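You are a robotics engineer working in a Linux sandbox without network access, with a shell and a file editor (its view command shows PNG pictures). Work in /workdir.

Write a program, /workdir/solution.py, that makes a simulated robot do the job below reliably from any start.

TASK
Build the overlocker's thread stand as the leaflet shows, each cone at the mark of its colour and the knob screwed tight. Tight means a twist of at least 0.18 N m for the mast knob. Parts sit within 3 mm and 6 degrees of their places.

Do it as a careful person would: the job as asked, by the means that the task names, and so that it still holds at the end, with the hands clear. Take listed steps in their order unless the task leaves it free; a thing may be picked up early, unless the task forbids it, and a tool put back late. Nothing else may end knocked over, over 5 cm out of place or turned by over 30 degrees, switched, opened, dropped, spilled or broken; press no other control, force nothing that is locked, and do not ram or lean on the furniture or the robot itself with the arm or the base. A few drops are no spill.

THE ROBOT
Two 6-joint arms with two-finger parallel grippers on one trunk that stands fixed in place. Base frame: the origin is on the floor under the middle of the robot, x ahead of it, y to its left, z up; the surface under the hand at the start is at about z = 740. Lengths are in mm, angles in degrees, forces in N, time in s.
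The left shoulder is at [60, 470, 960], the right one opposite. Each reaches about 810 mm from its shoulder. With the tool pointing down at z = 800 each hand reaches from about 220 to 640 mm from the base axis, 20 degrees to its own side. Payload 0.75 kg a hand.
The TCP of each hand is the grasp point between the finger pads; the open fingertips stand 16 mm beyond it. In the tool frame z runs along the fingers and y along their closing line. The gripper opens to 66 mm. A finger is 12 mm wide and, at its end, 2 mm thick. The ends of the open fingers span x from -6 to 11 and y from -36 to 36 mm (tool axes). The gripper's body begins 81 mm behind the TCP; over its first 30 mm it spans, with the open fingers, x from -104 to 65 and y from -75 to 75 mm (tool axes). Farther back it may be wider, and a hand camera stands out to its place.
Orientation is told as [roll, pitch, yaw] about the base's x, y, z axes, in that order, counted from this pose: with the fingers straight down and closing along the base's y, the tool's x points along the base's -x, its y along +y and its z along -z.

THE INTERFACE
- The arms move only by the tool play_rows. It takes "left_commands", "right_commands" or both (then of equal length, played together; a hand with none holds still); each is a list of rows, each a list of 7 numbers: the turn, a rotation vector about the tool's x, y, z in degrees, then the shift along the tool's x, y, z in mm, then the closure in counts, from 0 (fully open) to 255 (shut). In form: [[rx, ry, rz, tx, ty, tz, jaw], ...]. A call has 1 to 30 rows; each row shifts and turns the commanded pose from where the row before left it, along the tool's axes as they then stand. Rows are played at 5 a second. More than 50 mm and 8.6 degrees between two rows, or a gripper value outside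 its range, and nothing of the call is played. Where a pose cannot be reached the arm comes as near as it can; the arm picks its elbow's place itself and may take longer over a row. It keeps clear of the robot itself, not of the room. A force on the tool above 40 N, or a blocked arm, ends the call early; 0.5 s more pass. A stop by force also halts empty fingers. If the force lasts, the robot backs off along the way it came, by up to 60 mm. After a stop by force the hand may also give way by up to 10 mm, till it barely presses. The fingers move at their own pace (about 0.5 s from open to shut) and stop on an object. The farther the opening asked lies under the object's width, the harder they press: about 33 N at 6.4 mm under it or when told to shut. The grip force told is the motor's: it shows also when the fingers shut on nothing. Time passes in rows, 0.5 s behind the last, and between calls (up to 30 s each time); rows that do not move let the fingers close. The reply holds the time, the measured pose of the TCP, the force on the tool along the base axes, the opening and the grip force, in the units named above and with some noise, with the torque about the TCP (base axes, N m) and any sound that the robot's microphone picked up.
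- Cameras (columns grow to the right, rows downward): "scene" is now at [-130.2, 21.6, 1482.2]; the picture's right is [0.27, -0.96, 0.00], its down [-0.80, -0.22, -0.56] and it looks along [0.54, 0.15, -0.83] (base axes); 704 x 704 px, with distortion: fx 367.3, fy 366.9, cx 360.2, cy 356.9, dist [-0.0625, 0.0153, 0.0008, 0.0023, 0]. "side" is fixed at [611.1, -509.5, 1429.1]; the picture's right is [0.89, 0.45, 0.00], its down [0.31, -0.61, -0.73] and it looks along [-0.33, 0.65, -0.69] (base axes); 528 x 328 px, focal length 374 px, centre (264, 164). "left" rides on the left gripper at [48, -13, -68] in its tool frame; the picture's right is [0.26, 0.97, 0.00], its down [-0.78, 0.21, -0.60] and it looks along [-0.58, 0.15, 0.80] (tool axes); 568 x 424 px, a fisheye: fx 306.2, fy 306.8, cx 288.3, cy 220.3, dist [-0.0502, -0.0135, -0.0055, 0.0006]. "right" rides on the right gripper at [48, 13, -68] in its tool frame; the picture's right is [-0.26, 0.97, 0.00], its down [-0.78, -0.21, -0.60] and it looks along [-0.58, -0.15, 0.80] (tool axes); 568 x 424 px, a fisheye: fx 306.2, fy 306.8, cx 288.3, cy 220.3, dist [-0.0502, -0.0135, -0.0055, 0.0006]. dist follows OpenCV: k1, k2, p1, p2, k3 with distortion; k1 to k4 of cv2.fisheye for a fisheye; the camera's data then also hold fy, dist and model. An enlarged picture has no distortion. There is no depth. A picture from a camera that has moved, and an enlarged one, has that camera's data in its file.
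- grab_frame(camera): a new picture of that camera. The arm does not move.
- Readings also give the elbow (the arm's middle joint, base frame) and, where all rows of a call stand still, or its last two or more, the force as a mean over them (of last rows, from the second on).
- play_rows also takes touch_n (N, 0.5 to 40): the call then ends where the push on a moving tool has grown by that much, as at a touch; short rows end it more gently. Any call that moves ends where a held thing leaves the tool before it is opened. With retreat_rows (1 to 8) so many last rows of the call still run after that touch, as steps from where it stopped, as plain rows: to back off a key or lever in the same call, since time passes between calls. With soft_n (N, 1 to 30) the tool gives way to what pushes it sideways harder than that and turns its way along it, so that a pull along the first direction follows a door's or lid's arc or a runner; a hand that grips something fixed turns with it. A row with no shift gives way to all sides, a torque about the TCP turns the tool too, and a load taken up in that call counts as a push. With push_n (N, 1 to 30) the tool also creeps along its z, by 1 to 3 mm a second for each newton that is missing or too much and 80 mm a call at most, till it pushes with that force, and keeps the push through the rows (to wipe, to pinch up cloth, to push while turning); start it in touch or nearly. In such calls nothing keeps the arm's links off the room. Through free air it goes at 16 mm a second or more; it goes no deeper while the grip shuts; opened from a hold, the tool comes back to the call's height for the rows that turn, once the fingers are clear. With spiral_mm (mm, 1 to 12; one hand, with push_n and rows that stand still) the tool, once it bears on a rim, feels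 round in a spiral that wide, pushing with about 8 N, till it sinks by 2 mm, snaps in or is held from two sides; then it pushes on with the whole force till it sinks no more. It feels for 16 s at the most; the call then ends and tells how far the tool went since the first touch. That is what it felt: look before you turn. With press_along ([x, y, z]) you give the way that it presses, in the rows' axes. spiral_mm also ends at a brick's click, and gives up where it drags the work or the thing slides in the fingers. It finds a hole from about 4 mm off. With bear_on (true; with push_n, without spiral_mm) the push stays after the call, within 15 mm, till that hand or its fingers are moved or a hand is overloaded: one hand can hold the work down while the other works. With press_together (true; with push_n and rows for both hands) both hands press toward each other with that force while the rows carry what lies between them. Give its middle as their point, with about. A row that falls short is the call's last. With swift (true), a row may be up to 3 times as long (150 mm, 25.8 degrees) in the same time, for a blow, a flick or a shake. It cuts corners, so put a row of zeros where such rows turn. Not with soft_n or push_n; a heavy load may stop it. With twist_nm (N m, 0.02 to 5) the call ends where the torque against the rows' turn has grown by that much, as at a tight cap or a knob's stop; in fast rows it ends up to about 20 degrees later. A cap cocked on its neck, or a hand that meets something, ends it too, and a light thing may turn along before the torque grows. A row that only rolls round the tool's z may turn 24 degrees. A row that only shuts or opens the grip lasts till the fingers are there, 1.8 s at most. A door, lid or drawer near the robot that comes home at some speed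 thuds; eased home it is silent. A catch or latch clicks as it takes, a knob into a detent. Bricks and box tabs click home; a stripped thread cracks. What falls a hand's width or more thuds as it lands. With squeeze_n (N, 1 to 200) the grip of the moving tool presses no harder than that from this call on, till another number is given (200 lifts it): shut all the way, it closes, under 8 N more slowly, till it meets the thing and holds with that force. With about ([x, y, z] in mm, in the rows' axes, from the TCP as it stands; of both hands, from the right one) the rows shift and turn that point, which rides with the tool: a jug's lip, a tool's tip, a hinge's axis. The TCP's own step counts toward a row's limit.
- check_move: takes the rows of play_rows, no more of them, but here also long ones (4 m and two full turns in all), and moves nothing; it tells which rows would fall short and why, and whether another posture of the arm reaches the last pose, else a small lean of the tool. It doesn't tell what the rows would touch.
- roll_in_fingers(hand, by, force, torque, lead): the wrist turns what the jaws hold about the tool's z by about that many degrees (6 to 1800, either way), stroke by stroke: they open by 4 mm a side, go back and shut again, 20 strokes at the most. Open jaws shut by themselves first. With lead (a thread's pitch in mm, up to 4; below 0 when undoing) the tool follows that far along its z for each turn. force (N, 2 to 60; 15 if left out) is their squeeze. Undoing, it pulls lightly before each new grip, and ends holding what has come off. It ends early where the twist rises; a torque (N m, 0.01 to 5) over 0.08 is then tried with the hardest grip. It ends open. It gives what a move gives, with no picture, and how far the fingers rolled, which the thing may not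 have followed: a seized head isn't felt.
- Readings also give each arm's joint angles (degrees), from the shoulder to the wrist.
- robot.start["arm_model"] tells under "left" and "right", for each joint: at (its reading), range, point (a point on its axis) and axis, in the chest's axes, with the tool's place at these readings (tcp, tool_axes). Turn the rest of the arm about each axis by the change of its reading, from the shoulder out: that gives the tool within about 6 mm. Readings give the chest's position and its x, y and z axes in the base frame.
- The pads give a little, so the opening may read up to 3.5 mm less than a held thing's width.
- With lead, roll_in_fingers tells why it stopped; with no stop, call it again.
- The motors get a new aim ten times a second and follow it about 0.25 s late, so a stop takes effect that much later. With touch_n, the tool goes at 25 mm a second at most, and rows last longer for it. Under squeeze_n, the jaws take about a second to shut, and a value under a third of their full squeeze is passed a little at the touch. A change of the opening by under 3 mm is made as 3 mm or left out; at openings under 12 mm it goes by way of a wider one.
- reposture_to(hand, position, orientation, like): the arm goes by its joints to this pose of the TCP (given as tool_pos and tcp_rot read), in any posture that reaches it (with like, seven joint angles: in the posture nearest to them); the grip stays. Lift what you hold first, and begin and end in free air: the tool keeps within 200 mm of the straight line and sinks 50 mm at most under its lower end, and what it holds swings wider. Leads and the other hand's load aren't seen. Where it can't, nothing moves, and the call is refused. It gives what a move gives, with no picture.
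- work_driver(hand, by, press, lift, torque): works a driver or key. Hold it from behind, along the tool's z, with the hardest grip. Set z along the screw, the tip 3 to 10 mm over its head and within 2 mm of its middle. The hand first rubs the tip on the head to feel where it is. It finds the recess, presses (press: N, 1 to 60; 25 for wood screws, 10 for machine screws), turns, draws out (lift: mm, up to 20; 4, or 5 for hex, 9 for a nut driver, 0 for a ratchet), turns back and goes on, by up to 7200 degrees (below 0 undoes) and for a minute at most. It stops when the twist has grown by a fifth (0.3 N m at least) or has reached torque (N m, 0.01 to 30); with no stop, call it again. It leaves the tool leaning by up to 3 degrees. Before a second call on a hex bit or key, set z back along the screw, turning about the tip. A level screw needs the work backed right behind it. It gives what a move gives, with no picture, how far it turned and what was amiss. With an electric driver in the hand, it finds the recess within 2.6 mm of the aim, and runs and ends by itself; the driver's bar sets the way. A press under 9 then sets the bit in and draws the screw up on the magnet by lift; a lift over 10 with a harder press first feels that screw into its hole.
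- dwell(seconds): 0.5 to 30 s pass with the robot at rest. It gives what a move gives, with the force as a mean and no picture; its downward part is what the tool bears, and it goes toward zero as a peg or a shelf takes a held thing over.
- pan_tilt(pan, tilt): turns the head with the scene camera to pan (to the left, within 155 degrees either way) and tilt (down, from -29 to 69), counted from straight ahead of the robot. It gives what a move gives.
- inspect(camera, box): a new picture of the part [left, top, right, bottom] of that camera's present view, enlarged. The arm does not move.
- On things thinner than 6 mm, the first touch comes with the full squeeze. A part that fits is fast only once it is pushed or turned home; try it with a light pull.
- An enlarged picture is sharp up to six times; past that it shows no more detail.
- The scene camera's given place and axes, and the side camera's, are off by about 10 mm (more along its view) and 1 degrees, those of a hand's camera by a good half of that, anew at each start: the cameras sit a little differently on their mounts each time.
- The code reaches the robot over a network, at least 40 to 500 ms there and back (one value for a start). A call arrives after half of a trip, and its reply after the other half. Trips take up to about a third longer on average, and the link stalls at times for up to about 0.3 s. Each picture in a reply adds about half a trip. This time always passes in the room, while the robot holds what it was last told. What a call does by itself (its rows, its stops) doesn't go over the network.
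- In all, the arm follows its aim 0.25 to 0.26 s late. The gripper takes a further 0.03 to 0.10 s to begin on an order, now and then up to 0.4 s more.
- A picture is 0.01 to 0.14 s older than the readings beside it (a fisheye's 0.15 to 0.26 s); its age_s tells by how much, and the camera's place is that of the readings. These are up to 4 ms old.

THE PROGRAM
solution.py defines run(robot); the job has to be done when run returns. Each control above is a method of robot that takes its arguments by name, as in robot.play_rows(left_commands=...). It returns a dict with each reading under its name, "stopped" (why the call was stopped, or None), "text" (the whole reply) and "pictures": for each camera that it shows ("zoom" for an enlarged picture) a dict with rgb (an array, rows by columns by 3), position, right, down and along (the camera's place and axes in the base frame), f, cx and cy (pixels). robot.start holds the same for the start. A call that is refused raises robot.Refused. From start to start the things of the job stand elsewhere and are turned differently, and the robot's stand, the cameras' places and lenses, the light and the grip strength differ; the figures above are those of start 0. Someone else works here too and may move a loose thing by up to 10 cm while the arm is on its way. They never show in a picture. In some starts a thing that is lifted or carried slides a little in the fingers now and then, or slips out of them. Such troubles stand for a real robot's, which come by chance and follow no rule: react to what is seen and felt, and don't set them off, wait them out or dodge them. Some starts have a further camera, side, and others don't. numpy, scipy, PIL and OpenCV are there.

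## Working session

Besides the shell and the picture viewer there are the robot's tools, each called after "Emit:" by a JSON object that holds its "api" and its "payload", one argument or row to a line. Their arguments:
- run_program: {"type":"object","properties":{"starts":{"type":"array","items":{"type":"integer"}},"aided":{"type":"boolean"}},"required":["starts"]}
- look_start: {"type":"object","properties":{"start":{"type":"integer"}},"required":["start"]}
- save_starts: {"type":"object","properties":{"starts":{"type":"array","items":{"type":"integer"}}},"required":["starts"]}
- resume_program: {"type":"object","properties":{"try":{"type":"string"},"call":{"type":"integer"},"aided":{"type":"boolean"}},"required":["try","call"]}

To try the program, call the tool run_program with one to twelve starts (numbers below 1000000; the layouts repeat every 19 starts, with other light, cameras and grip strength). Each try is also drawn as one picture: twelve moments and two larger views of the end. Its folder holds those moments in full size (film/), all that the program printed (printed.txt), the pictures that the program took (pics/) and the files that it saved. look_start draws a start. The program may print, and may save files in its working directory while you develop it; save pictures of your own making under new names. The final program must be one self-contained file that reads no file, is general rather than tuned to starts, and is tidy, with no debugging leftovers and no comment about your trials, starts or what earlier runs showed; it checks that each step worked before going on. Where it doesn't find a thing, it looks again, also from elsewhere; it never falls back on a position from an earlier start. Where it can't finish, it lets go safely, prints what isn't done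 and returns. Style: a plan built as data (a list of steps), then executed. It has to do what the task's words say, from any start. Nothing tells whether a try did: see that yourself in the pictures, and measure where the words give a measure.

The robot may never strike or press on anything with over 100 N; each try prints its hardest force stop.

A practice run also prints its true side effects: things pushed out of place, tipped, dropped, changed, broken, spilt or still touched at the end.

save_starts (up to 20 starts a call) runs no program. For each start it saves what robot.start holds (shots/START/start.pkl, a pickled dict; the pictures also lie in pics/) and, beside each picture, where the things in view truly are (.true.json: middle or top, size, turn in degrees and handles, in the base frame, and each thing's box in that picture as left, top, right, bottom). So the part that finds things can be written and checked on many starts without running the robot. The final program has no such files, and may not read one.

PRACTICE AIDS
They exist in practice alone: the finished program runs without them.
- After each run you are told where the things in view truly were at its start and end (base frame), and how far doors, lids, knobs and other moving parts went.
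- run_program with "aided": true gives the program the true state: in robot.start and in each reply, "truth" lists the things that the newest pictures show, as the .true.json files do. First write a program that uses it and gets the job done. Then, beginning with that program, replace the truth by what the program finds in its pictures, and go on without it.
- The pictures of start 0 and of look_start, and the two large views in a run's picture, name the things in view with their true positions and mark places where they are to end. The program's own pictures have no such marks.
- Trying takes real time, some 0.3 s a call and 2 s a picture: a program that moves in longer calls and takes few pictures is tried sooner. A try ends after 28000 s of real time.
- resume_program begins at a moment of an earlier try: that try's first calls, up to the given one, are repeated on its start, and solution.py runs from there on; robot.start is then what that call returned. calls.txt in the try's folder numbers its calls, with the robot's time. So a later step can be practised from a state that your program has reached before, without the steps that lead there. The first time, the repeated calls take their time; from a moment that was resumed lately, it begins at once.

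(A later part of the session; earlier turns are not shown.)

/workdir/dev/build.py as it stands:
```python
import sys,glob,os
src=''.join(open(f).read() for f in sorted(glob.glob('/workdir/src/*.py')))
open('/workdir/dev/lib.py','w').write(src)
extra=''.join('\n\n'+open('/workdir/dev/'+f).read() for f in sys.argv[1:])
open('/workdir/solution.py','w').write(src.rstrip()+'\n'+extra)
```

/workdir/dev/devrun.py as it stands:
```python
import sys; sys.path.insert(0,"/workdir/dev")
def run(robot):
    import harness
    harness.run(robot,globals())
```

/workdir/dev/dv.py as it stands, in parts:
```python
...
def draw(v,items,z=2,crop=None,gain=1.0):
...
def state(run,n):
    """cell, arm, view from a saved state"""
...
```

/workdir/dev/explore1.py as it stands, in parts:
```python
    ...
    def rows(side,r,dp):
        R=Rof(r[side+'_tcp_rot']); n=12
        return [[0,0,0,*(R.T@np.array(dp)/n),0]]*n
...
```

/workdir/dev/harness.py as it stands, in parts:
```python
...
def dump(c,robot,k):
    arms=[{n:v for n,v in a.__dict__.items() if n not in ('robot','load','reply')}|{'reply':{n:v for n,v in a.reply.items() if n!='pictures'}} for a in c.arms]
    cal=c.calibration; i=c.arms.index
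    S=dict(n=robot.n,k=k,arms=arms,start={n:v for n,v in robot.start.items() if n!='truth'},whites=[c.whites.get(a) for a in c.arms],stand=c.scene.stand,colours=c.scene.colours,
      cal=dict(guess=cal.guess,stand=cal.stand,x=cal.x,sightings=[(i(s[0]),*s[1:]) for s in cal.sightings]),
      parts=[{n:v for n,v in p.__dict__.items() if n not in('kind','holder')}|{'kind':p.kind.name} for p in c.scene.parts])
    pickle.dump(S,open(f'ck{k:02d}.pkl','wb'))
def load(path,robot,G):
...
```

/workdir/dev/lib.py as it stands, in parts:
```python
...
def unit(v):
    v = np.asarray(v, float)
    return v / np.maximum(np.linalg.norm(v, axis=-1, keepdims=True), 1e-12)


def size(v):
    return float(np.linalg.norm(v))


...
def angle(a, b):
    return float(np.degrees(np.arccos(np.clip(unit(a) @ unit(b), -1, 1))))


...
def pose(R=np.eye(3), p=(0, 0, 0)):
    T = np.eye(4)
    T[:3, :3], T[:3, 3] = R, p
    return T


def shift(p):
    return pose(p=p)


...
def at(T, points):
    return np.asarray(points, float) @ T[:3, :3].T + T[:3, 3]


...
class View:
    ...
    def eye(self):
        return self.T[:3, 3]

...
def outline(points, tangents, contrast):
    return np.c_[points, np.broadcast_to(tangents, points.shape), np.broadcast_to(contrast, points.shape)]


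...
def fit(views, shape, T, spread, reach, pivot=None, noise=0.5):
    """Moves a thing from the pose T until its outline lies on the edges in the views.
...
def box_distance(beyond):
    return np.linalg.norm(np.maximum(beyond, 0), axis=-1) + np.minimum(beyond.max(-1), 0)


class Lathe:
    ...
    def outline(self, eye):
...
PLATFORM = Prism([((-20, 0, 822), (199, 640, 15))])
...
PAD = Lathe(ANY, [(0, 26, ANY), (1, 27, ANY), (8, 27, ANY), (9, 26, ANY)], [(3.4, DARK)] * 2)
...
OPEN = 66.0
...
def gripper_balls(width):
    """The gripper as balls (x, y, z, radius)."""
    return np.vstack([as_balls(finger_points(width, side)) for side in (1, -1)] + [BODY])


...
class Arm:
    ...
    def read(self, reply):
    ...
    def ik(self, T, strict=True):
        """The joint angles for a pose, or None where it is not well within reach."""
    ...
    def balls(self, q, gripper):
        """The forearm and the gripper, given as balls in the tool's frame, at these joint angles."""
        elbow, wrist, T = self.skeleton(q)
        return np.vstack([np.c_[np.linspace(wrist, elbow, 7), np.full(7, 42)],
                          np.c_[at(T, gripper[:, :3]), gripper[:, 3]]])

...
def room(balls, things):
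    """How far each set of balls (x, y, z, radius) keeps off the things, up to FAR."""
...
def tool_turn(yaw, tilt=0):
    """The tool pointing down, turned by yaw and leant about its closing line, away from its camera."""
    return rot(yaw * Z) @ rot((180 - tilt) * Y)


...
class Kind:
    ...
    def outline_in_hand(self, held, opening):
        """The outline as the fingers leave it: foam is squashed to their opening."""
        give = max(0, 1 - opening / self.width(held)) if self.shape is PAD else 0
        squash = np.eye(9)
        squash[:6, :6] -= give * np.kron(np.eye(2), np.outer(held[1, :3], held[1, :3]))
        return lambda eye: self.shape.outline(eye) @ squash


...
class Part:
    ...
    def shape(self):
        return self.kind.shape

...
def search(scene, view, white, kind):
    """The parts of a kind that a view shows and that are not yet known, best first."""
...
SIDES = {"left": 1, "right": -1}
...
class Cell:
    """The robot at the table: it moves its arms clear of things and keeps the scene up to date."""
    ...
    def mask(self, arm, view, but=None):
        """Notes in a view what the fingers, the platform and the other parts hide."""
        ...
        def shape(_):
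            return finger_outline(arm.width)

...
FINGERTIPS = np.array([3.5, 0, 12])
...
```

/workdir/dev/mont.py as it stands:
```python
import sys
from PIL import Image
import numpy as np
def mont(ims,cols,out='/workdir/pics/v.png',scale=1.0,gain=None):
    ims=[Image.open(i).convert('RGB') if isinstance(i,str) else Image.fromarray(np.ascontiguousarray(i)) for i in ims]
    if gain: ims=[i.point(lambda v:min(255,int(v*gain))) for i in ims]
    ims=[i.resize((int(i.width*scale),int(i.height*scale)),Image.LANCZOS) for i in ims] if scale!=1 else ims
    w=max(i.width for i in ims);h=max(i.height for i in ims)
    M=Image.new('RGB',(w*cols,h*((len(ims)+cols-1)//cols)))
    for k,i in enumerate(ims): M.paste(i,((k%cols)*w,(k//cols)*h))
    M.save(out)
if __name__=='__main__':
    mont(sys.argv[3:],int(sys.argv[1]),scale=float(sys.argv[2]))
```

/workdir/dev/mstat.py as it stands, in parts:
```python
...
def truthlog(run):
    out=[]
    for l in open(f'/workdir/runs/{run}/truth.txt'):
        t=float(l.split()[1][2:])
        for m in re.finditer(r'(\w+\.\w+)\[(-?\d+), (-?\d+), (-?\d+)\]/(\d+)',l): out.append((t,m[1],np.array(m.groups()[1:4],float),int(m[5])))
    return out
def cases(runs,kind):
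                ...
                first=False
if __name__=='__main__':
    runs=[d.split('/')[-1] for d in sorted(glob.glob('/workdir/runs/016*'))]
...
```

```bash
cd /workdir/dev; cat > self1.py <<'E'
from dv import *
import re
o=pickle.load(open('/workdir/runs/017_start126/checks.pkl','rb'))+pickle.load(open('/workdir/runs/017_start116/checks.pkl','rb'))
c=Cell(types.SimpleNamespace(start=pickle.load(open('/workdir/runs/016_start126/ov/start.pkl','rb'))))
zs=[200,150]+list(range(120,-1,-6))
data=[]
for side,p,yaw,tilt,text in o:
    arm=c.arms[side=='right']
    m=re.search(r'short: row ([\d, ]+)',text); rows=[int(x) for x in m[1].replace(',',' ').split()] if m else []
    if m and 'body' not in text: print(text[:200]); continue
    if rows and rows[0]<=6: continue
    first=rows[0]-5 if rows else None   # index in zs
    T=pose(tool_turn(yaw,tilt),p)
    data.append((arm,T,None if first is None else zs[first],zs[-1] if first is None else zs[first-1],yaw,tilt))
if __name__=='__main__':
    print(len(data),sum(d[2] is not None for d in data))
    g=gripper_balls(OPEN); R=[]
    for arm,T,zb,zc,yaw,tilt in data:
        f=lambda z:room(arm.balls(arm.ik(shift(z*Z)@T,False),g),[(PLATFORM,np.eye(4))])
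        R.append((T[0,3],abs(T[1,3]),yaw,tilt,np.nan if zb is None else f(zb),f(zc),-1 if zb is None else zb))
    R=np.array(R)
    import matplotlib; matplotlib.use('Agg'); import matplotlib.pyplot as plt
    fig,ax=plt.subplots(2,1,figsize=(11,8)); b=~np.isnan(R[:,4])
    ax[0].scatter(R[b,1],R[b,4],c=R[b,0],s=12); ax[0].set_title('model room at first blocked'); ax[1].scatter(R[:,1],R[:,5],c=R[:,0],s=12); ax[1].set_title('model room at last clear')
    plt.savefig('/workdir/pics/self1.png',dpi=80)
E
python3 self1.py; python3 -c "
import pickle;s=pickle.load(open('/workdir/runs/016_start126/ov/start.pkl','rb'));print(s['arm_model']['left'])"
```

```text
left hand would fall short: row 11, 12, 13, 14, 15, 16, 17, 18, 19, 20, 21, 22, 23, 24, 25, 26, 27 (row 11: joint 6 at its end (1 is at the shoulder); short by 8.0 mm and 0.0 degrees; no clear posture
left hand would fall short: row 19, 20, 21, 22, 23, 24, 25, 26, 27 (row 19: joint 6 at its end (1 is at the shoulder); short by 8.0 mm and 0.0 degrees; another posture of the arm reaches the last pose
right hand would fall short: row 7, 8, 9, 10, 11, 12, 13, 14, 15, 16, 17, 18, 19, 20, 21, 22, 23, 24, 25, 26, 27 (row 7: joint 6 at its end (1 is at the shoulder); short by 5.0 mm and 0.0 degrees; no 
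left hand would fall short: row 13, 14, 15, 16, 17, 18, 19, 20, 21, 22, 23, 24, 25, 26, 27 (row 13: joint 6 at its end (1 is at the shoulder); short by 6.0 mm and 0.0 degrees; no clear posture reaches
left hand would fall short: row 10, 11, 12, 13, 14, 15, 16, 17, 18, 19, 20, 21, 22, 23, 24, 25, 26, 27 (row 10: joint 6 at its end (1 is at the shoulder); short by 5.0 mm and 0.0 degrees; no clear pos
left hand would fall short: row 13, 14, 15, 16, 17, 18, 19, 20, 21, 22, 23, 24, 25, 26, 27 (row 13: joint 6 at its end (1 is at the shoulder); short by 6.0 mm and 0.0 degrees; no clear posture reaches
left hand would fall short: row 10, 11, 12, 13, 14, 15, 16, 17, 18, 19, 20, 21, 22, 23, 24, 25, 26, 27 (row 10: joint 6 at its end (1 is at the shoulder); short by 5.0 mm and 0.0 degrees; no clear pos
right hand would fall short: row 16, 17, 18, 19, 20, 21, 22, 23, 24, 25, 26, 27 (row 16: joint 6 at its end (1 is at the shoulder); short by 6.0 mm and 0.0 degrees; no clear posture reaches the last p
left hand would fall short: row 5, 6, 7, 8, 9, 10 (row 5: the arm would meet the other arm; short by 9.0 mm and 8.0 degrees; another posture of the arm reaches the last pose)
right hand would fall short: row 9, 10, 11, 12, 13, 14, 15, 16, 17, 18, 19, 20, 21, 22, 23, 24, 25, 26, 27 (row 9: joint 6 at its end (1 is at the shoulder); short by 5.0 mm and 0.0 degrees; no clear 
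right hand would fall short: row 14, 15, 16, 17, 18, 19, 20, 21, 22, 23, 24, 25, 26, 27 (row 14: joint 6 at its end (1 is at the shoulder); short by 5.0 mm and 0.0 degrees; no clear posture reaches th
left hand would fall short: row 5, 16, 17, 18, 19, 20, 21, 22, 23, 24, 25, 26, 27 (row 5: the arm would meet the other arm; short by 27.0 mm and 9.0 degrees; no clear posture reaches the last pose fro
left hand would fall short: row 11, 12, 13, 14, 15, 16, 17, 18, 19, 20, 21, 22, 23, 24, 25, 26, 27 (row 11: joint 6 at its end (1 is at the shoulder); short by 8.0 mm and 0.0 degrees; no clear posture
left hand would fall short: row 16, 17, 18, 19, 20, 21, 22, 23, 24, 25, 26, 27 (row 16: joint 6 at its end (1 is at the shoulder); short by 4.0 mm and 0.0 degrees; no clear posture reaches the last po
left hand would fall short: row 5 (row 5: the arm would meet the other arm; short by 19.0 mm and 7.0 degrees; another posture of the arm reaches the last pose)
left hand would fall short: row 15, 16, 17, 18, 19, 20, 21, 22, 23, 24, 25, 26, 27 (row 15: joint 6 at its end (1 is at the shoulder); short by 8.0 mm and 0.0 degrees; no clear posture reaches the las
left hand would fall short: row 12, 13, 14, 15, 16, 17, 18, 19, 20, 21, 22, 23, 24, 25, 26, 27 (row 12: joint 6 at its end (1 is at the shoulder); short by 8.0 mm and 0.0 degrees; no clear posture rea
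left hand would fall short: row 19, 20, 21, 22, 23, 24, 25, 26, 27 (row 19: joint 6 at its end (1 is at the shoulder); short by 7.0 mm and 0.0 degrees; another posture of the arm reaches the last pose
left hand would fall short: row 5, 27 (row 5: the arm would meet the other arm; short by 12.0 mm and 0.0 degrees; no clear posture reaches the last pose from here; it does with the tool turned by [-9.
left hand would fall short: row 16, 17, 18, 19, 20, 21, 22, 23, 24, 25, 26, 27 (row 16: joint 6 at its end (1 is at the shoulder); short by 5.0 mm and 0.0 degrees; another posture of the arm reaches t
left hand would fall short: row 20, 21, 22, 23, 24, 25, 26, 27 (row 20: joint 6 at its end (1 is at the shoulder); short by 7.0 mm and 0.0 degrees; another posture of the arm reaches the last pose)
left hand would fall short: row 5, 6 (row 5: the arm would meet the other arm; short by 47.0 mm and 10.0 degrees; another posture of the arm reaches the last pose)
left hand would fall short: row 10, 11, 12, 13, 14, 15, 16, 17, 18, 19, 20, 21, 22, 23, 24, 25, 26, 27 (row 10: joint 6 at its end (1 is at the shoulder); short by 3.0 mm and 0.0 degrees; no clear pos
left hand would fall short: row 5, 6, 7, 8, 9, 10, 11, 12, 13, 14, 15, 16, 17, 18, 19, 20, 21, 22, 23, 24, 25, 26, 27 (row 5: the arm would meet the other arm; short by 59.0 mm and 43.0 degrees; no cl
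left hand would fall short: row 4, 5, 6, 7, 8, 9, 10, 11, 12, 13, 14, 15, 16, 17, 18, 19, 20, 21, 22, 23, 24, 25, 26, 27 (row 4: the arm would meet the other arm; short by 7.0 mm and 3.0 degrees; no c
1322 392
{'at': [49.82, 4.94, 0.0, 80.1, 0.04, 95.52, 49.74], 'range': [[-175.0, 175.0], [-104.0, 70.0], [0.0, 0.0], [2.0, 178.0], [-175.0, 175.0], [-105.0, 126.0], [-175.0, 175.0]], 'point': [[60.0, 470.0, -48.0], [60.0, 470.0, 0.0], [60.0, 470.0, 0.0], [114.9, 404.9, 293.8], [243.5, 252.7, 311.0], [307.8, 176.6, 319.7], [307.1, 177.3, 214.9]], 'axis': [[0.0, 0.0, -1.0], [0.764, 0.6452, 0.0], [0.0, 0.0, 0.0], [0.764, 0.6452, 0.0], [-0.6428, 0.7611, -0.0864], [0.764, 0.6452, -0.0007], [0.007, -0.0071, 1.0]], 'slides': [False, False, False, False, False, False, False], 'tcp': [306.5, 178.0, 119.9], 'tool_axes': [[-1.0, 0.0006, 0.0062], [0.0006, 1.0, 0.0071], [-0.0062, 0.0071, -1.0]]}Traceback (most recent call last):
  File "/workdir/dev/self1.py", line 22, in <module>
    import matplotlib; matplotlib.use('Agg'); import matplotlib.pyplot as plt
    ^^^^^^^^^^^^^^^^^
ModuleNotFoundError: No module named 'matplotlib'
```

```bash
cd /workdir/dev; sed -i "s/print(text\[:200\]); continue/continue/; /import matplotlib/,\$d" self1.py; cat >> self1.py <<'E'
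    b=~np.isnan(R[:,4])
    print('room at first blocked pct',np.percentile(R[b,4],[0,10,25,50,75,90,95,100]))
    print('room at last clear pct',np.percentile(R[:,5],[0,1,3,5,10,25]))
    print(R[b][np.argsort(-R[b,4])][:40].round())
E
python3 self1.py
```

```text
1322 392
room at first blocked pct [-39.9  -15.89 -13.    -8.14  -5.69  11.6   21.94  40.  ]
room at last clear pct [-39.9  -16.   -12.94 -10.69  -7.07  -3.  ]
[[238. 401. 185. -21.  40.  40. 120.]
 [254. 384. 345.  46.  39.  40. 120.]
 [246. 448.  12.  33.  36.  40. 102.]
 [245. 505. 169.   7.  35.  36.  36.]
 [256. 602. 129. -40.  35.  40. 120.]
 [276. 434.   6.  49.  33.  40. 120.]
 [232. 533. 346.  30.  33.  37. 108.]
 [221. 624. 201. -28.  31.  36. 108.]
 [234. 609. 111. -42.  31.  40. 120.]
 [225. 520. 338.  31.  29.  34. 114.]
 [212. 348.  14.  52.  28.  40. 120.]
 [216. 407. 145. -19.  26.  40. 120.]
 [231. 437. 134. -21.  26.  30. 108.]
 [176. 536.  34. -67.  25.  40. 120.]
 [174. 374.   3. -66.  25.  40. 120.]
 [209. 388. 355.  40.  25.  30. 114.]
 [261. 378. 119. -45.  23.  40. 120.]
 [242. 408.  27.  51.  23.  29. 114.]
 [193. 411.  56. -56.  23.  40. 120.]
 [230. 551. 163. -33.  22.  27.  96.]
 [208. 427. 229. -40.  22.  40. 120.]
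 [203. 460.  82. -46.  21.  40. 120.]
 [176. 312. 165. -45.  21.  40. 120.]
 [212. 427. 272. -52.  20.  40. 120.]
 [201. 506.  81. -39.  20.  40. 120.]
 [185. 598. 191. -31.  19.  40. 120.]
 [178. 328. 162. -34.  19.  40. 120.]
 [206. 489. 102. -30.  18.  40. 120.]
 [214. 361.  82. -60.  18.  24. 114.]
 [203. 378. 228. -19.  17.  40. 120.]
 [286. 345. 137. -25.  17.  23.  66.]
 [210. 505. 112. -19.  17.  40. 120.]
 [196. 523.  14. -51.  16.  22. 114.]
 [198. 460. 233.  16.  15.  40. 120.]
 [181. 555.  67.  21.  15.  40. 120.]
 [238. 498. 243. -23.  14.  18.  90.]
 [189. 338.  91. -49.  13.  40. 120.]
 [234. 401. 170.  13.  13.  19.   0.]
 [249. 428.  55.  61.  13.  40. 120.]
 [200. 377.  86. -24.  12.  18. 114.]]
```

```bash
cd /workdir/dev; cat > self2.py <<'E'
from self1 import *
g=gripper_balls(OPEN); B=[];C=[]
for arm,T,zb,zc,yaw,tilt in data:
    s=SIDES[arm.side]
    def balls(z):
        b=arm.balls(arm.ik(shift(z*Z)@T,False),g); r=room(b,[(PLATFORM,np.eye(4))]); b=b.copy(); b[:,1]*=s; return b,r
    if zb is not None and zb<120:
        b,r=balls(zb)
        if r>-1: B.append((b,r,T[:3,3],yaw,tilt,zb))
    b,r=balls(zc)
    if zc<150 and r>0: C.append((b,r))
print(len(B),len(C))
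Bb=np.array([b[0] for b in B]); Cb=np.array([b[0] for b in C])
def d(b,r,h): 
    x=box_distance(np.stack([np.hypot(b[...,0]-60,b[...,1]-470)-r,b[...,2]-h],-1))-b[...,3]; return x
res=[]
for r in range(40,150,5):
  for h in range(850,1060,10):
    res.append(((d(Bb,r,h).min(1)>0).sum(),(d(Cb,r,h).min(1)<0).sum(),r,h))
for k in range(0,len(B),2):
    o=[x for x in res if x[0]<=k]
    if o: print(k,min(o,key=lambda x:x[1]))
for b in B:
    x=d(b[0],60,1000); i=x.argmin(); print(b[2].round(),round(b[3]),round(b[4]),b[5],'plat',round(b[1]),'near',x[i].round(),i-len(b[0]),b[0][i].round())
E
python3 self2.py
```

```text
34 875
0 (np.int64(0), np.int64(35), 120, 890)
2 (np.int64(1), np.int64(32), 115, 890)
4 (np.int64(3), np.int64(28), 120, 880)
6 (np.int64(6), np.int64(24), 110, 890)
8 (np.int64(7), np.int64(20), 115, 880)
10 (np.int64(7), np.int64(20), 115, 880)
12 (np.int64(11), np.int64(15), 105, 890)
14 (np.int64(14), np.int64(12), 110, 880)
16 (np.int64(14), np.int64(12), 110, 880)
18 (np.int64(14), np.int64(12), 110, 880)
20 (np.int64(19), np.int64(9), 115, 870)
22 (np.int64(22), np.int64(7), 100, 890)
24 (np.int64(24), np.int64(3), 105, 880)
26 (np.int64(24), np.int64(3), 105, 880)
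28 (np.int64(24), np.int64(3), 105, 880)
30 (np.int64(30), np.int64(1), 95, 880)
32 (np.int64(32), np.int64(0), 115, 850)
[189. 316. 750.] 287 41 108 plat 3 near -5.0 -385 [ 151.  442. 1009.   42.]
[209. 388. 750.] 355 40 114 plat 25 near -20.0 -385 [  81.  399. 1018.   42.]
[245. 505. 750.] 169 7 36 plat 35 near 33.0 -3 [176. 519. 912.  32.]
[216. 531. 750.] 12 -8 30 plat 3 near 51.0 -8 [178. 510. 868.  13.]
[307. 533. 750.] 225 -68 66 plat 4 near 32.0 -385 [176. 403. 892.  42.]
[ 210. -380.  750.] 258 -30 108 plat 6 near 19.0 -30 [136. 415. 929.  15.]
[246. 448. 750.] 12 33 102 plat 36 near -6.0 -385 [ 139.  426. 1019.   42.]
[210. 618. 750.] 287 -67 102 plat 7 near 48.0 -30 [173. 521. 879.  15.]
[231. 437. 750.] 134 -21 108 plat 26 near 11.0 -3 [147. 525. 936.  32.]
[214. 361. 750.] 82 -60 114 plat 18 near 28.0 -20 [161. 448. 901.  15.]
[284. 442. 750.] 208 -39 90 plat 8 near 31.0 -384 [ 156.  397. 1041.   42.]
[229. 535. 750.] 312 18 90 plat 8 near 33.0 -19 [157. 518. 919.  15.]
[200. 377. 750.] 86 -24 114 plat 12 near 16.0 -20 [138. 422. 940.  15.]
[238. 498. 750.] 243 -23 90 plat 14 near 29.0 -30 [162. 493. 917.  15.]
[ 218. -326.  750.] 278 -62 102 plat 7 near 43.0 -30 [164. 413. 887.  15.]
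[ 196. -523.  750.] 14 -51 114 plat 16 near 52.0 -373 [170. 494. 860.   0.]
[196. 617. 750.] 177 -36 90 plat 3 near 39.0 -20 [137. 555. 905.  15.]
[254. 461. 750.] 22 42 84 plat 9 near -10.0 -385 [130. 411. 983.  42.]
[225. 520. 750.] 338 31 114 plat 29 near 17.0 -1 [ 148.  551. 1001.   42.]
[242. 408. 750.] 27 51 114 plat 23 near 20.0 -9 [147. 432. 911.  15.]
[286. 345. 750.] 137 -25 66 plat 17 near 47.0 -3 [194. 433. 884.  32.]
[266. 525. 750.] 330 57 108 plat 7 near 38.0 -19 [166. 508. 897.  15.]
[224. 320. 750.] 113 -22 84 plat 0 near 30.0 -3 [176. 433. 910.  32.]
[232. 533. 750.] 346 30 108 plat 33 near 20.0 -385 [ 134.  558. 1030.   42.]
[194. 383. 750.] 46 -18 102 plat -1 near 29.0 -9 [160. 441. 936.  15.]
[235. 356. 750.] 283 48 90 plat 3 near 32.0 -384 [ 188.  498. 1021.   42.]
[230. 551. 750.] 163 -33 96 plat 22 near 28.0 -384 [ 112.  558. 1055.   42.]
[ 171. -298.  750.] 70 39 108 plat 3 near -13.0 -385 [ 129.  417. 1012.   42.]
[247. 532. 750.] 248 -28 78 plat 10 near 43.0 -30 [170. 513. 901.  15.]
[ 234. -401.  750.] 170 13 0 plat 13 near 49.0 -3 [176. 390. 882.  32.]
[239. 464. 750.] 251 -50 108 plat 0 near 32.0 -19 [158. 428. 920.  15.]
[271. 433. 750.] 41 65 108 plat 1 near 40.0 -9 [167. 428. 886.  15.]
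[179. 377. 750.] 250 -47 108 plat 5 near 44.0 -113 [121. 386. 902.   0.]
[221. 624. 750.] 201 -28 108 plat 31 near 22.0 -3 [ 99. 577. 919.  32.]
```

```bash
cd /workdir; grep "STEP 14" -A60 runs/016_start116/notes.txt | cut -c1-210 | grep -v "TEXT" | head -50; grep -n "^#5[2-9][0-9] " runs/016_start116/truth.txt | cut -c1-200 | head -30
```

```text
719 STEP 14 call 483
719 !! choose no way to carry it
719 PRINT knob: no way to carry it
726 observe 85 left
726 PLAN knob 0 left from [-160.  221.   -7.] tilt 0 None
731 observe 86 left target [-0.1 -0.1 -0.4 -0.  -0.7 -0.4]
733     slide 20 by 64 err [-0.3 -3.  24.7] q [  7 -74   1  21  58 -20] F [ 2 -2  8]
734     slide 30 by 29 err [-1.9 -2.1 20.3] q [  7 -60   0  21  56 -18] F [-4  0  7]
735     slide 30 by 20 err [-1.8 -1.8 20.3] q [  6 -60  -1  21  56 -18] F [-2 -1  5]
736     slide 5 by 30 err [-6.1 -0.7 30.3] q [  9 -89  -1  36  97 -31] F [  6  -2 -12]
736     slide 30 by 31 err [-6.3 -0.6 30.4] q [  9 -89  -2  36  98 -31] F [  6  -2 -11]
737     slide 30 by 31 err [-6.3 -0.6 30.4] q [  9 -89  -2  36  98 -31] F [  5  -2 -11]
737 !! pick the fingers did not get round the knob
737 PRINT knob: the fingers did not get round the knob
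741     slide 8 by 20 err [-2.7 -2.4 36.5] q [ 15 -64 -37   1  95  10] F [  2  -2 -10]
742 PLAN knob 0 left from [-160.  219.   -6.] tilt 0 None
749 observe 87 left target [-0.1 -0.2 -0.2 -0.2  1.7  1.8]
753     slide 20 by 139 err [-10.8   1.1  29.1] q [  9 -89   1  23  99 -20] F [ 1 -2  9]
754     slide 30 by 35 err [-8.5  1.1 24.5] q [  7 -70  -3  23  91 -23] F [-10   1   5]
755     slide 30 by 26 err [-11.5   2.4  21.5] q [  6 -62  -2  24  90 -22] F [ 3 -2  8]
756     slide 5 by 34 err [-25.3   7.1  38.5] q [  10 -110   -2   42  174  -38] F [ 10  -2 -10]
757     slide 30 by 47 err [-25.8   7.5  39.2] q [   9 -112   -2   43  177  -40] F [  9  -2 -10]
758     slide 30 by 47 err [-26.    7.6  39.2] q [   8 -113   -2   43  177  -40] F [ 10  -3 -10]
758 !! pick the fingers did not get round the knob
758 PRINT knob: the fingers did not get round the knob
761     slide 8 by 20 err [ 1.6 -0.1  2.9] q [ 1 -9  0 -3  2  2] F [  0   2 -12]
763 PLAN knob 0 left from [-161.  220.   -5.] tilt 0 None
765 observe 88 left target [-0.1  0.2  0.  -0.1 -0.1 -1.2]
768     slide 20 by 56 err [-3.9 -2.6 -0.2] q [  4   0   0  20   8 -22] F [ 3 -1  8]
769     slide 30 by 6 err [-4.3 -1.6 -1.5] q [  0   3   1  22   3 -26] F [ 3 -3  8]
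770     slide 30 by 5 err [ 2.8 -3.3  5.4] q [  0 -17   1  18   1 -25] F [ -2   2 -11]
772     slide 5 by 16 err [-1.5 -3.1  0.1] q [  2  -2   2  21  -2 -24] F [0 0 7]
773     slide 30 by 3 err [-1.7 -3.1 -0.1] q [  3  -1   2  21  -3 -23] F [-6  1  6]
774     slide 30 by 4 err [-1.5 -3.1 -0.1] q [  2  -1   2  21  -3 -23] F [-6  2  6]
775 picked True knob w 28.30 grip 19.90
777     slide 12 by 35 err [ 1.5 -0.3  0.4] q [ 1  1 -2 -3  0  1] F [ -2  -1 -14]
784 measure 89 knob w 28.30 moved [ 0.1  0.  -0.1 -0.3  0.6 -0.3] scores ['0.96/23', '0.95/22'] stand 0.50/46 [ 4.5  2.5 -0.2] at [ 28.4  15.1 202.7]
784 sight 89 guide bar 1.00/34 [-0.2 -0.5  0.3  1.7  0.6 -1. ]
786     slide 6 by 33 err [ 11.6   4.6 -17.5] q [  7  27  -4 -46  -8  32] F [ 16 -12   2]
788     slide 6 by 19 err [ 10.4   5.5 -10.4] q [  5  18  -5 -42  -4  31] F [ 16 -12   3]
789     slide 30 by 15 err [ 8.4  5.6 -4. ] q [  6  10  -6 -40  -1  32] F [ 16 -12   3]
790     slide 30 by 11 err [ 7.9  6.6 -1.5] q [  5   5  -4 -40  -1  31] F [ 15 -12   2]
791     slide 30 by 10 err [ 6.6  7.5 -1.5] q [  5   3   0 -39  -1  31] F [ 16 -13   2]
792     slide 3 by 12 err [ 6.1  8.3 -3.1] q [  3   0   6 -36  -7  27] F [ 9 -7  4]
792 measure 90 knob w 28.30 moved [ 0.   0.  -0.   0.2  0.  -0.1] scores ['1.00/23', '1.00/22'] stand 0.67/92 [-0.1 -0.5  0.8] at [  8.4  11.  204.1]
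792 sight 90 guide bar 0.98/49 [-0.2  0.3  0.1 -5.7 -0.2 -0.5]
795     roll 160.00 15 q5 -158.04 Tz 0.02
798     slide 8 by 20 err [7.1 7.7 2. ] q [  3   0   0 -36  -2  24] F [ 0  1 -8]
799 PLAN knob 0 left from [  9.  26. 215.] tilt 0 None
803 observe 91 left knob:found[31. 14. 14.]/90 target [ -51.7   75.4   63.1  -36.8   -5.3 -190.7]
178:#530 t=775.3 mas.knob[248, 424, 759]/0 gui.bar[407, 205, 959]/0
179:#531 t=776.7 mas.knob[250, 424, 794]/0
180:#532 t=782.8 mas.knob[422, 211, 985]/8
181:#533 t=783.6 mas.knob[434, 219, 976]/11
182:#534 t=None mas.knob[435, 219, 976]/11
183:#535 t=785.9 mas.knob[421, 212, 976]/8 squ.mast[406, 205, 869]/1 gui.bar[404, 205, 959]/1
184:#536 t=787.6 mas.knob[420, 213, 980]/7 gui.bar[405, 204, 959]/1
185:#537 t=788.6 mas.knob[418, 213, 985]/7
186:#538 t=789.6 mas.knob[417, 214, 988]/7
187:#539 t=790.6 mas.knob[416, 215, 988]/7
188:#540 t=792.5 mas.knob[415, 216, 978]/6 squ.mast[405, 205, 869]/1 gui.bar[402, 205, 959]/1
189:#541 t=None mas.knob[415, 216, 977]/6
190:#542 t=795.0 mas.knob[410, 223, 978]/6 squ.mast[404, 205, 869]/2 gui.bar[401, 205, 959]/2
191:#543 t=796.0 mas.knob[442, 218, 781]/121
192:#544 t=797.5 mas.knob[436, 217, 780]/137
193:#584 t=868.4 sta.leaflet[638, 180, 873]/0
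```

```bash
cd /workdir/dev; python3 - <<'E'
s=open('mstat.py').read()
s=s.replace("        t=float(l.split()[1][2:])\n","        t=t if 'None' in l.split()[1] else float(l.split()[1][2:])\n").replace("    out=[]\n","    out=[]; t=0\n")
open('mstat.py','w').write(s)
E
python3 build.py devrun.py; python3 mstat.py pad insert cone 2>&1 | tail -30
```

```text
pad first 19 depth,side,up,lateral,angle,w: mean [-0.71 -0.24  0.38  0.93 34.91 47.25] sd [ 0.75  0.58  0.6   0.55 20.72  1.34]
pad later 49 depth,side,up,lateral,angle,w: mean [-1.9  -0.15  0.35  1.91 61.82 46.57] sd [ 1.22  0.67  0.48  0.98 26.42  2.87]
[[  0.    0.    0.    0.    0.    0.    0.    0.    0.    0.    0.    0.    0.    1.    0.    0.    0.    0.    0.    0.    0.    0.    1.    0.    1.    0.    0.    1.    1.    0.    0.    1.
    0.    0.    0.    1.    1.    1.    0.    0.    0.    0.    1.    0.    0.    1.    1.    1.    0.    1.    1.    0.    1.    0.    1.    1.    0.    0.    0.    0.    1.    0.    0.    0.
    0.    0.    0.    0. ]
 [  0.1  -2.   -2.   -1.9  -2.4  -1.5  -1.5  -0.5  -3.1  -2.   -2.5  -2.   -3.4  -2.3  -1.9  -3.1  -3.3  -2.5  -3.3  -3.   -3.2  -0.8  -1.2  -0.6  -0.8  -2.1  -2.3  -1.8  -0.9  -0.6  -0.2  -0.3
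   -4.3  -3.9   0.2  -0.3  -0.   -0.8  -2.2  -2.5  -1.4  -2.5  -0.1  -1.5  -2.9  -0.7  -1.6   0.1  -0.3   1.   -1.4  -0.7  -1.2  -0.5  -0.7  -0.5  -2.2  -3.1  -1.9  -1.5   0.    2.4  -2.2  -3.2
   -3.   -2.3  -1.1  -1. ]
 [  1.3   1.8   2.1   1.8   2.2   1.3   1.5   1.7   3.    1.8   2.4   1.1   3.2   2.3   1.4   2.9   3.1   2.3   3.3   2.9   3.2   0.6   1.3   0.4   0.5   1.    1.4   0.3   1.8   0.3   1.4   0.7
    4.3   4.1   0.9   1.    1.2   0.6   1.4   1.7   1.1   3.1   0.4   0.9   1.2   0.9   0.6   0.4   0.5   1.8   1.4   0.2   0.9   0.5   0.4   0.5   2.5   2.4   2.    2.1   0.4   2.4   2.8   3.1
    2.9   2.2   1.    1. ]
 [ 82.5  68.   66.7  68.8  66.4  69.   68.4  42.7  67.4  64.1  62.8  53.8  78.1  76.7  53.8  77.1  78.8  77.7  78.5  79.   79.1   8.6   8.6  26.9  26.8   9.1  38.9   7.5   9.8  52.1  10.1  52.9
  106.4 101.4  12.3  12.4  29.4  42.2  45.7  42.4   8.9  58.4  44.3  46.6  39.8   7.9  39.8  62.4  62.   44.1  58.8   9.4  38.7  35.8   9.4  36.   99.8  56.3 100.8  97.1  55.8  90.8  86.8  77.9
   79.3  80.4  80.8  82.1]
 [ 43.   43.3  43.3  43.3  43.3  43.3  43.3  43.4  43.5  43.5  43.5  44.5  44.5  44.5  44.5  44.5  44.5  44.5  44.7  44.7  44.7  44.9  44.9  45.4  45.6  45.6  45.8  45.9  46.3  46.3  46.3  46.6
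   46.6  46.6  46.8  46.8  46.9  47.2  47.2  47.2  47.5  47.5  47.5  47.6  47.7  47.8  47.9  48.1  48.1  48.2  48.3  48.3  48.4  48.5  48.5  48.5  49.1  49.1  49.1  49.1  49.9  50.   52.1  52.2
   52.2  52.4  52.4  52.4]]
insert first 16 depth,side,up,lateral,angle,w: mean [ 0.28 -0.17  0.5   0.97 49.2  40.52] sd [ 0.57  0.6   0.59  0.55 20.63  0.39]
insert later 16 depth,side,up,lateral,angle,w: mean [ 0.11 -0.11  0.56  0.84 49.57 40.5 ] sd [ 0.45  0.6   0.69  0.6  20.59  0.4 ]
cone first 21 depth,side,up,lateral,angle,w: mean [ 0.16 -0.11  0.5   1.33 35.85 46.22] sd [ 1.55  1.17  0.92  1.61 26.39  1.51]
cone later 16 depth,side,up,lateral,angle,w: mean [-0.34 -0.18  0.41  1.   24.37 45.86] sd [0.66 0.74 0.67 0.54 7.72 1.54]
```

```bash
cd /workdir/dev; cat > pad1.py <<'E'
from mstat import *
runs=[d.split('/')[-1] for d in sorted(glob.glob('/workdir/runs/016*'))]
C=list(cases(runs,'pad'))
pickle.dump([(r,n,f,t,tl) for r,n,f,c,a,v,t,tl in C],open('/tmp/padcases.pkl','wb'))
ims=[]
for i in (0,5,12,20,30,40,50,60):
    run,n,first,c,a,v,true,tilt=C[i]; p=a.load; c.mask(a,v,p)
    im=draw(v,[(p.kind.outline_in_hand(p.held,a.width),a.T@p.held)],z=2,crop=25,gain=min(2.5,150/np.median(v.rgb)))
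    ims.append(cv2.resize(im,(400,int(400*im.shape[0]/im.shape[1]))))
    print(run,n,a.width,tilt,round(angle(true-v.eye,-Z)),at(a.T@p.held,p.shape.middle)-true)
H=max(i.shape[0] for i in ims); ims=[np.pad(i,((0,H-i.shape[0]),(0,0),(0,0))) for i in ims]
Image.fromarray(np.vstack([np.hstack(ims[:4]),np.hstack(ims[4:])])).save('/workdir/pics/pad1.png')
E
python3 pad1.py
```

```text
016_start114 31 47.2 2 42 [-0.62  0.16  0.81]
016_start114 36 44.5 1 53 [0.28 1.05 2.1 ]
016_start116 27 48.2 2 44 [ 1.8  -0.22 -0.76]
016_start123 25 47.9 2 39 [-0.22  0.59  1.65]
016_start123 45 44.7 1 79 [-0.18 -3.17  0.66]
016_start124 30 48.3 2 59 [0.84 1.13 0.95]
016_start124 40 43.5 28 67 [-2.71  1.27  1.1 ]
016_start126 27 48.5 1 36 [-0.1   0.52  0.29]
```

View /workdir/pics/pad1.png

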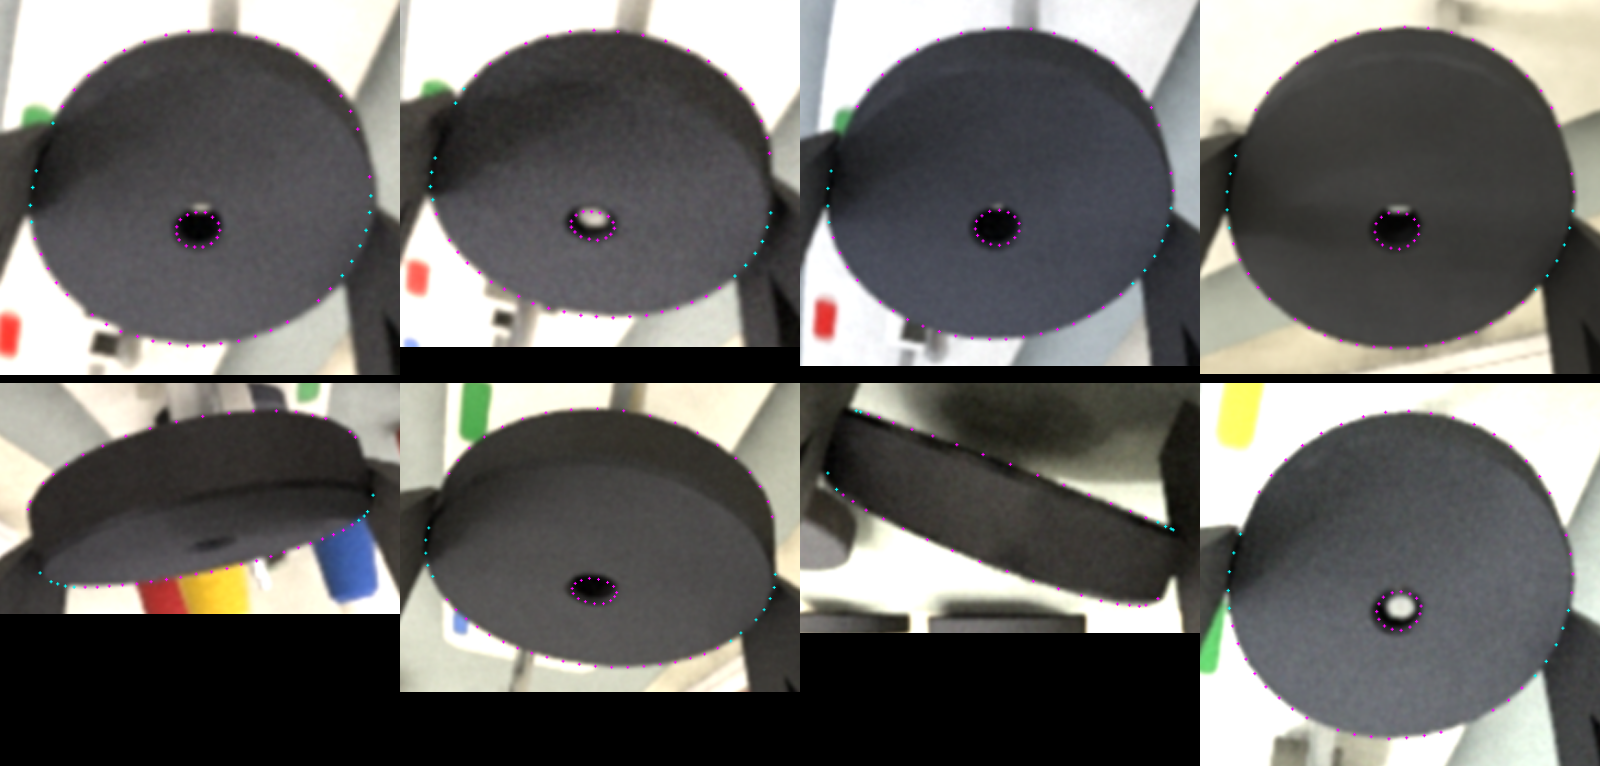

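```bash
cd /workdir/dev; cat > pad2.py <<'E'
from dv import *
C=[]
for run,n,first,true,tilt in pickle.load(open('/tmp/padcases.pkl','rb')):
    c,a,v=state(run,n); c.mask(a,v,a.load); C.append((a,v,true,first))
for delta,bx,bz in [(0,0,0),(1,0,0),(2,0,0),(3,0,0),(0,.15,0),(0,.3,0),(0,0,.3),(0,0,.6),(1,.15,.15),(0,.15,.15),(0,.3,.3),(1,0,.3)]:
    R=[]
    for a,v,true,first in C:
        p=a.load; held=p.held; give=max(0,1-(a.width+delta)/54); y=held[1,:3]
        M=np.eye(3)*(1+bx*give); M[2,2]=1+bz*give; M-=(1+bx)*give*np.outer(y,y)
        def shape(eye):
            r=PAD.outline(eye).copy(); r[:,:3]=(r[:,:3]-PAD.middle)@M+PAD.middle; r[:,3:6]=r[:,3:6]@M; return r
        s=fit([v],shape,a.T@held,(2,6,2,3,1,3),8,a.T@shift(FINGERTIPS),0.7)
        mid=at(s.T,PAD.middle); d=unit(mid-v.eye); e=mid-true; R.append((e@d,angle(d,-Z),s.score,size(e[:2])))
    R=np.array(R); o=R[:,1]>55
    print(delta,bx,bz,'steep',R[~o,0].mean().round(2),R[~o,0].std().round(2),'oblique',R[o,0].mean().round(2),R[o,0].std().round(2),'score',R[:,2].mean().round(3),'lat',R[:,3].mean().round(2))
E
python3 pad2.py
```

```text
0 0 0 steep -1.14 1.07 oblique -2.26 1.01 score 0.919 lat 1.67
1 0 0 steep 0.06 1.01 oblique -1.34 1.06 score 0.929 lat 1.29
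2 0 0 steep 1.15 0.92 oblique -0.5 1.32 score 0.928 lat 1.17
3 0 0 steep 1.94 0.93 oblique 0.2 1.67 score 0.919 lat 1.46
0 0.15 0 steep -0.67 1.15 oblique -2.01 1.05 score 0.901 lat 1.54
0 0.3 0 steep -0.09 1.32 oblique -1.75 1.11 score 0.882 lat 1.42
0 0 0.3 steep -1.06 1.05 oblique -1.38 1.69 score 0.915 lat 1.55
0 0 0.6 steep -0.91 1.0 oblique -0.69 2.39 score 0.909 lat 1.67
1 0.15 0.15 steep 0.62 1.11 oblique -0.68 1.14 score 0.923 lat 1.13
0 0.15 0.15 steep -0.58 1.14 oblique -1.64 1.4 score 0.901 lat 1.45
0 0.3 0.3 steep 0.08 1.29 oblique -0.87 1.93 score 0.879 lat 1.52
1 0 0.3 steep 0.19 1.02 oblique -0.5 1.32 score 0.923 lat 1.17
```

```bash
cd /workdir; grep -n "STEP 3" -A400 runs/016_start124/notes.txt | cut -c1-190 | grep -v "slide 6\|slide 30" | sed 's/^[0-9]*-//' | head -60; for s in 114 116 123 126; do python3 - $s <<'E'
import sys,re
out=[];
for l in open(f'/workdir/runs/016_start{sys.argv[1]}/notes.txt'):
    if ' STEP ' in l: out.append(0)
    if 'slide 3 by' in l: out[-1]+=1
print(sys.argv[1],out)
E
done
```

```text
114 [3, 1, 1, 1, 1, 1, 1, 1, 1, 1, 1, 1, 1, 1, 0]
116 [1, 1, 1, 1, 1, 1, 1, 1, 1, 1, 1, 1, 1, 1, 1]
123 [1, 1, 1, 7, 1, 1, 1, 1, 1, 1, 1, 1, 1, 1, 2, 0]
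126 [1, 1, 1, 1, 1, 1, 1, 1, 1, 1, 1, 1, 2, 1, 0]
```

```bash
cd /workdir; grep -v "observe" runs/016_start124/notes.txt | awk '/STEP/{s++} s>=2' | cut -c1-200 | head -64
```

```text
(no output)
```

```bash
cd /workdir; grep -v "observe" runs/016_start124/notes.txt | cut -c1-190 | head -62
```

```text
62 STEP 0 call 34
168 PLAN foam pad 123.00 left from [ -20. -230.   -9.] tilt 30 None
177     slide 20 by 55 err [ 0.7  1.2 -4. ] q [-1  6 -5 -3  4 -2] F [-15  24   4]
178     slide 30 by 3 err [ 0.1  1.6 -2.2] q [ 0  0  3 -3 -1  3] F [-12  22   4]
179     slide 30 by 3 err [-0.4  0.6 -0.4] q [ 0  1 -1 -2  4  2] F [-10  15   0]
181     slide 5 by 10 err [ 1.   1.3 -0.9] q [-1  1 -1 -3  3  3] F [-15  24   6]
182     slide 30 by 2 err [-0.3 -0.3 -0.9] q [ 0  1  0  2 -2 -2] F [ 16 -23  -3]
183 picked True foam pad w 52.30 grip 3.70
184     slide 12 by 35 err [ -1.3   3.4 -14.5] q [ 0 12  0 -2  0 -1] F [-2  3 -7]
190 measure 30 foam pad w 48.30 moved [ 0.   0.1  0.1  1.3 -0.1 -1.6] scores ['0.85/55', '0.82/55'] stand 0.86/92 [-0.2  0.5  0. ] at [ -0.3 121.1  88.4]
191     slide 6 by 11 err [ 0.1 -0.3  1.7] q [-3  0 -1  8  5 -7] F [-1  2  5]
192     slide 6 by 5 err [ 0.5 -0.2  0.9] q [-3  0  0  8  2 -9] F [3 0 5]
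193     slide 30 by 2 err [ 0.7 -1.3  0.4] q [ 0  1 -1  7 -1 -7] F [3 0 5]
194     slide 30 by 2 err [-0.5 -0.2  0.3] q [-2  1  0  7  5 -8] F [10 -5 -4]
196     slide 3 by 11 err [ 0.5 -1.   1.9] q [ -1  -2   1  10  -1 -10] F [0 2 8]
196 measure 31 foam pad w 47.50 moved [ 2.  28.4 -1.7  2.6  0.3 -3.8] scores ['0.18/55', '0.26/53', '0.25/60', '0.40/62', '0.19/58', '0.73/45', '0.23/57', '1.00/16'] stand 0.85/226 [-0.1 -0.
199     slide 8 by 15 err [-0.9 -1.8  0.4] q [ 2  2 -2 -1  4  2] F [ 2 -2  6]
200 measure 32 foam pad w 52.10 moved [-0.1 -0.3  0.1 -0.4 -0.1  0.5] scores ['1.00/17', '1.00/39'] stand 0.87/227 [-0.4 -0.3 -0.3] at [ -2.  119.4  84. ]
201     slide 6 by 8 err [-2.9 -0.7  1.6] q [ 1 -3  3  0  4 -2] F [-6  0  4]
202     slide 6 by 5 err [-2.6 -0.9 -0.2] q [ 1  1  3  2  4 -3] F [-11   1   6]
204     slide 30 by 3 err [-0.9  0.1 -0.9] q [ 0  1  2  1  0 -1] F [-9  3  5]
205     slide 30 by 1 err [-0.8  0.1 -0.9] q [ 0  0  1 -1 -1  0] F [-1 -2 -8]
206     slide 30 by 1 err [-0.7 -0.6  0.1] q [ 0  1  0  1  3 -3] F [-1  0 -6]
208     slide 3 by 11 err [ 0.  -1.1  0.5] q [1 0 0 3 1 1] F [-10   3   7]
208 measure 33 foam pad w 50.00 moved [-1.1  6.1  2.3 -8.2 -0.4  0.1] scores ['0.65/17', '0.53/17', '0.45/38', '0.90/41'] stand 0.87/233 [ 0.4 -0.4 -0.9] at [ -1.5 117.1  70.3]
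210     slide 8 by 12 err [ 0.7 -2.   0.2] q [ 3  2 -4  0  1  0] F [-10   1   5]
210 measure 34 foam pad w 49.10 moved [-0.2  1.9  0.5  1.3  0.  -3.9] scores ['0.57/40', '1.00/38'] stand 0.81/247 [-0.2 -0.4  0.2] at [  0.8 124.   82.4]
212     slide 6 by 6 err [ 0.1 -1.8  0.1] q [ 2  2 -2  2  2  3] F [-11   0   6]
213     slide 6 by 4 err [-0.3 -1.8  1.8] q [ 2 -1 -1  1  3  3] F [ 4 -1  4]
214     slide 30 by 3 err [-1.  -1.   0.3] q [ 1  1 -1 -2  3  4] F [ 3 -1  4]
215     slide 30 by 1 err [ 0.3  1.3 -1.1] q [-2  2  0  0  1 -2] F [10 -2 -7]
216     slide 30 by 2 err [ 0.1  1.3 -1.1] q [-2  1  0 -1  0 -1] F [ 2  1 -7]
218     slide 3 by 10 err [ 2.9 -0.8  5.6] q [ 0 -6 -3  1  1 -7] F [-12   4  12]
218 measure 35 foam pad w 49.10 moved [-0.1 -0.2  0.3 -1.8 -0.1 -1.8] scores ['0.95/38', '0.95/39'] stand 0.83/249 [ 0.3  0.2 -0.3] at [  3.6 123.   70.4]
219     slide 8 by 12 err [-1.3  0.6 -4.3] q [ 0  6  0 -1  0 -1] F [  7  -1 -10]
220 measure 36 foam pad w 49.10 moved [-0.  -0.1  0.   0.1 -0.  -0.2] scores ['1.00/38', '1.00/39'] stand 0.85/249 [0.1 0.  0. ] at [ -1.6 123.5  78. ]
221     slide 6 by 2 err [-0.2  1.5 -1.2] q [-2  2  1  1  1 -5] F [-7  2  6]
222     slide 6 by 2 err [-0.1  0.9 -0.3] q [-1  0  0 -1  1  1] F [-10   3   7]
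223     slide 30 by 1 err [-0.2 -0.7 -1. ] q [ 1  2  0  3  0 -3] F [-8  3  4]
226     slide 3 by 10 err [ 2.5 -1.7  5.6] q [  2  -7  -3   1   0 -11] F [-11   2  12]
226 measure 37 foam pad w 46.60 moved [-1.1  5.9  5.5 -0.2  0.2 -2.9] scores ['0.30/37', '0.79/53'] stand 0.85/245 [ 0.1  0.3 -0.1] at [  1.7 122.6  69.5]
227     slide 8 by 12 err [ 0.7 -2.9  3.9] q [  4  -5  -2   0  -1 -11] F [-11   0  10]
228 measure 38 foam pad w 46.60 moved [ 0.1  0.3 -0.7 -0.3  0.1  0.4] scores ['0.81/53', '0.83/53'] stand 0.80/224 [-0.2  0.1  0.1] at [  0.5 118.3  86.4]
230     slide 6 by 11 err [ 0.7 -4.5  7.4] q [  6 -10  -2   1   1 -14] F [-13   1  13]
231     slide 6 by 11 err [ 1.3 -3.8  9.7] q [  5 -12  -2   2   3 -21] F [-10  -1  22]
232     slide 30 by 11 err [ 1.1 -3.4  9.6] q [  4 -13  -1   0   3 -31] F [-6 -1 26]
233     slide 30 by 10 err [ 0.9 -3.4  9. ] q [  4 -12  -1   1   3 -37] F [-10   0  32]
234     slide 30 by 10 err [ 1.7 -3.4  8.8] q [  4 -10  -2   3   3 -40] F [-9 -1 36]
236 STOP left stopped in row 5 (left hand): the force on the tool passed its limit at 40 N (the readings are from after the stop); the commanded pose is now the measured one
236     slide 3 by 20 err [ 6.2 -4.2 18.3] q [  4 -23  -4   6   4 -63] F [-1  0  1]
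236 !! carry the left arm was stopped
236 PRINT foam pad: the left arm was stopped
238     slide 12 by 6 err [-2.5  1.2 -7.5] q [ 0  6  1 -8 -7  2] F [ 9 -2 -1]
238 PRINT foam pad: there is no place to put the foam pad down
240     slide 12 by 10 err [ -3.9   1.8 -10.4] q [  0   9   1 -10  -8  12] F [10 -3 -6]
240 PRINT foam pad: there is no place to put the foam pad down
242     slide 12 by 13 err [ -3.5   2.3 -12.4] q [-1 13  1 -8 -8  6] F [12 -4 -6]
242 PRINT foam pad: there is no place to put the foam pad down
245     slide 12 by 15 err [ -3.2   3.4 -13.1] q [ -2  14   0 -11  -8  13] F [11 -2 -8]
245 PRINT foam pad: there is no place to put the foam pad down
247     slide 12 by 15 err [ -2.3   2.7 -14. ] q [ -1  16   0  -8 -11  14] F [12 -2 -8]
247 PRINT foam pad: there is no place to put the foam pad down
```

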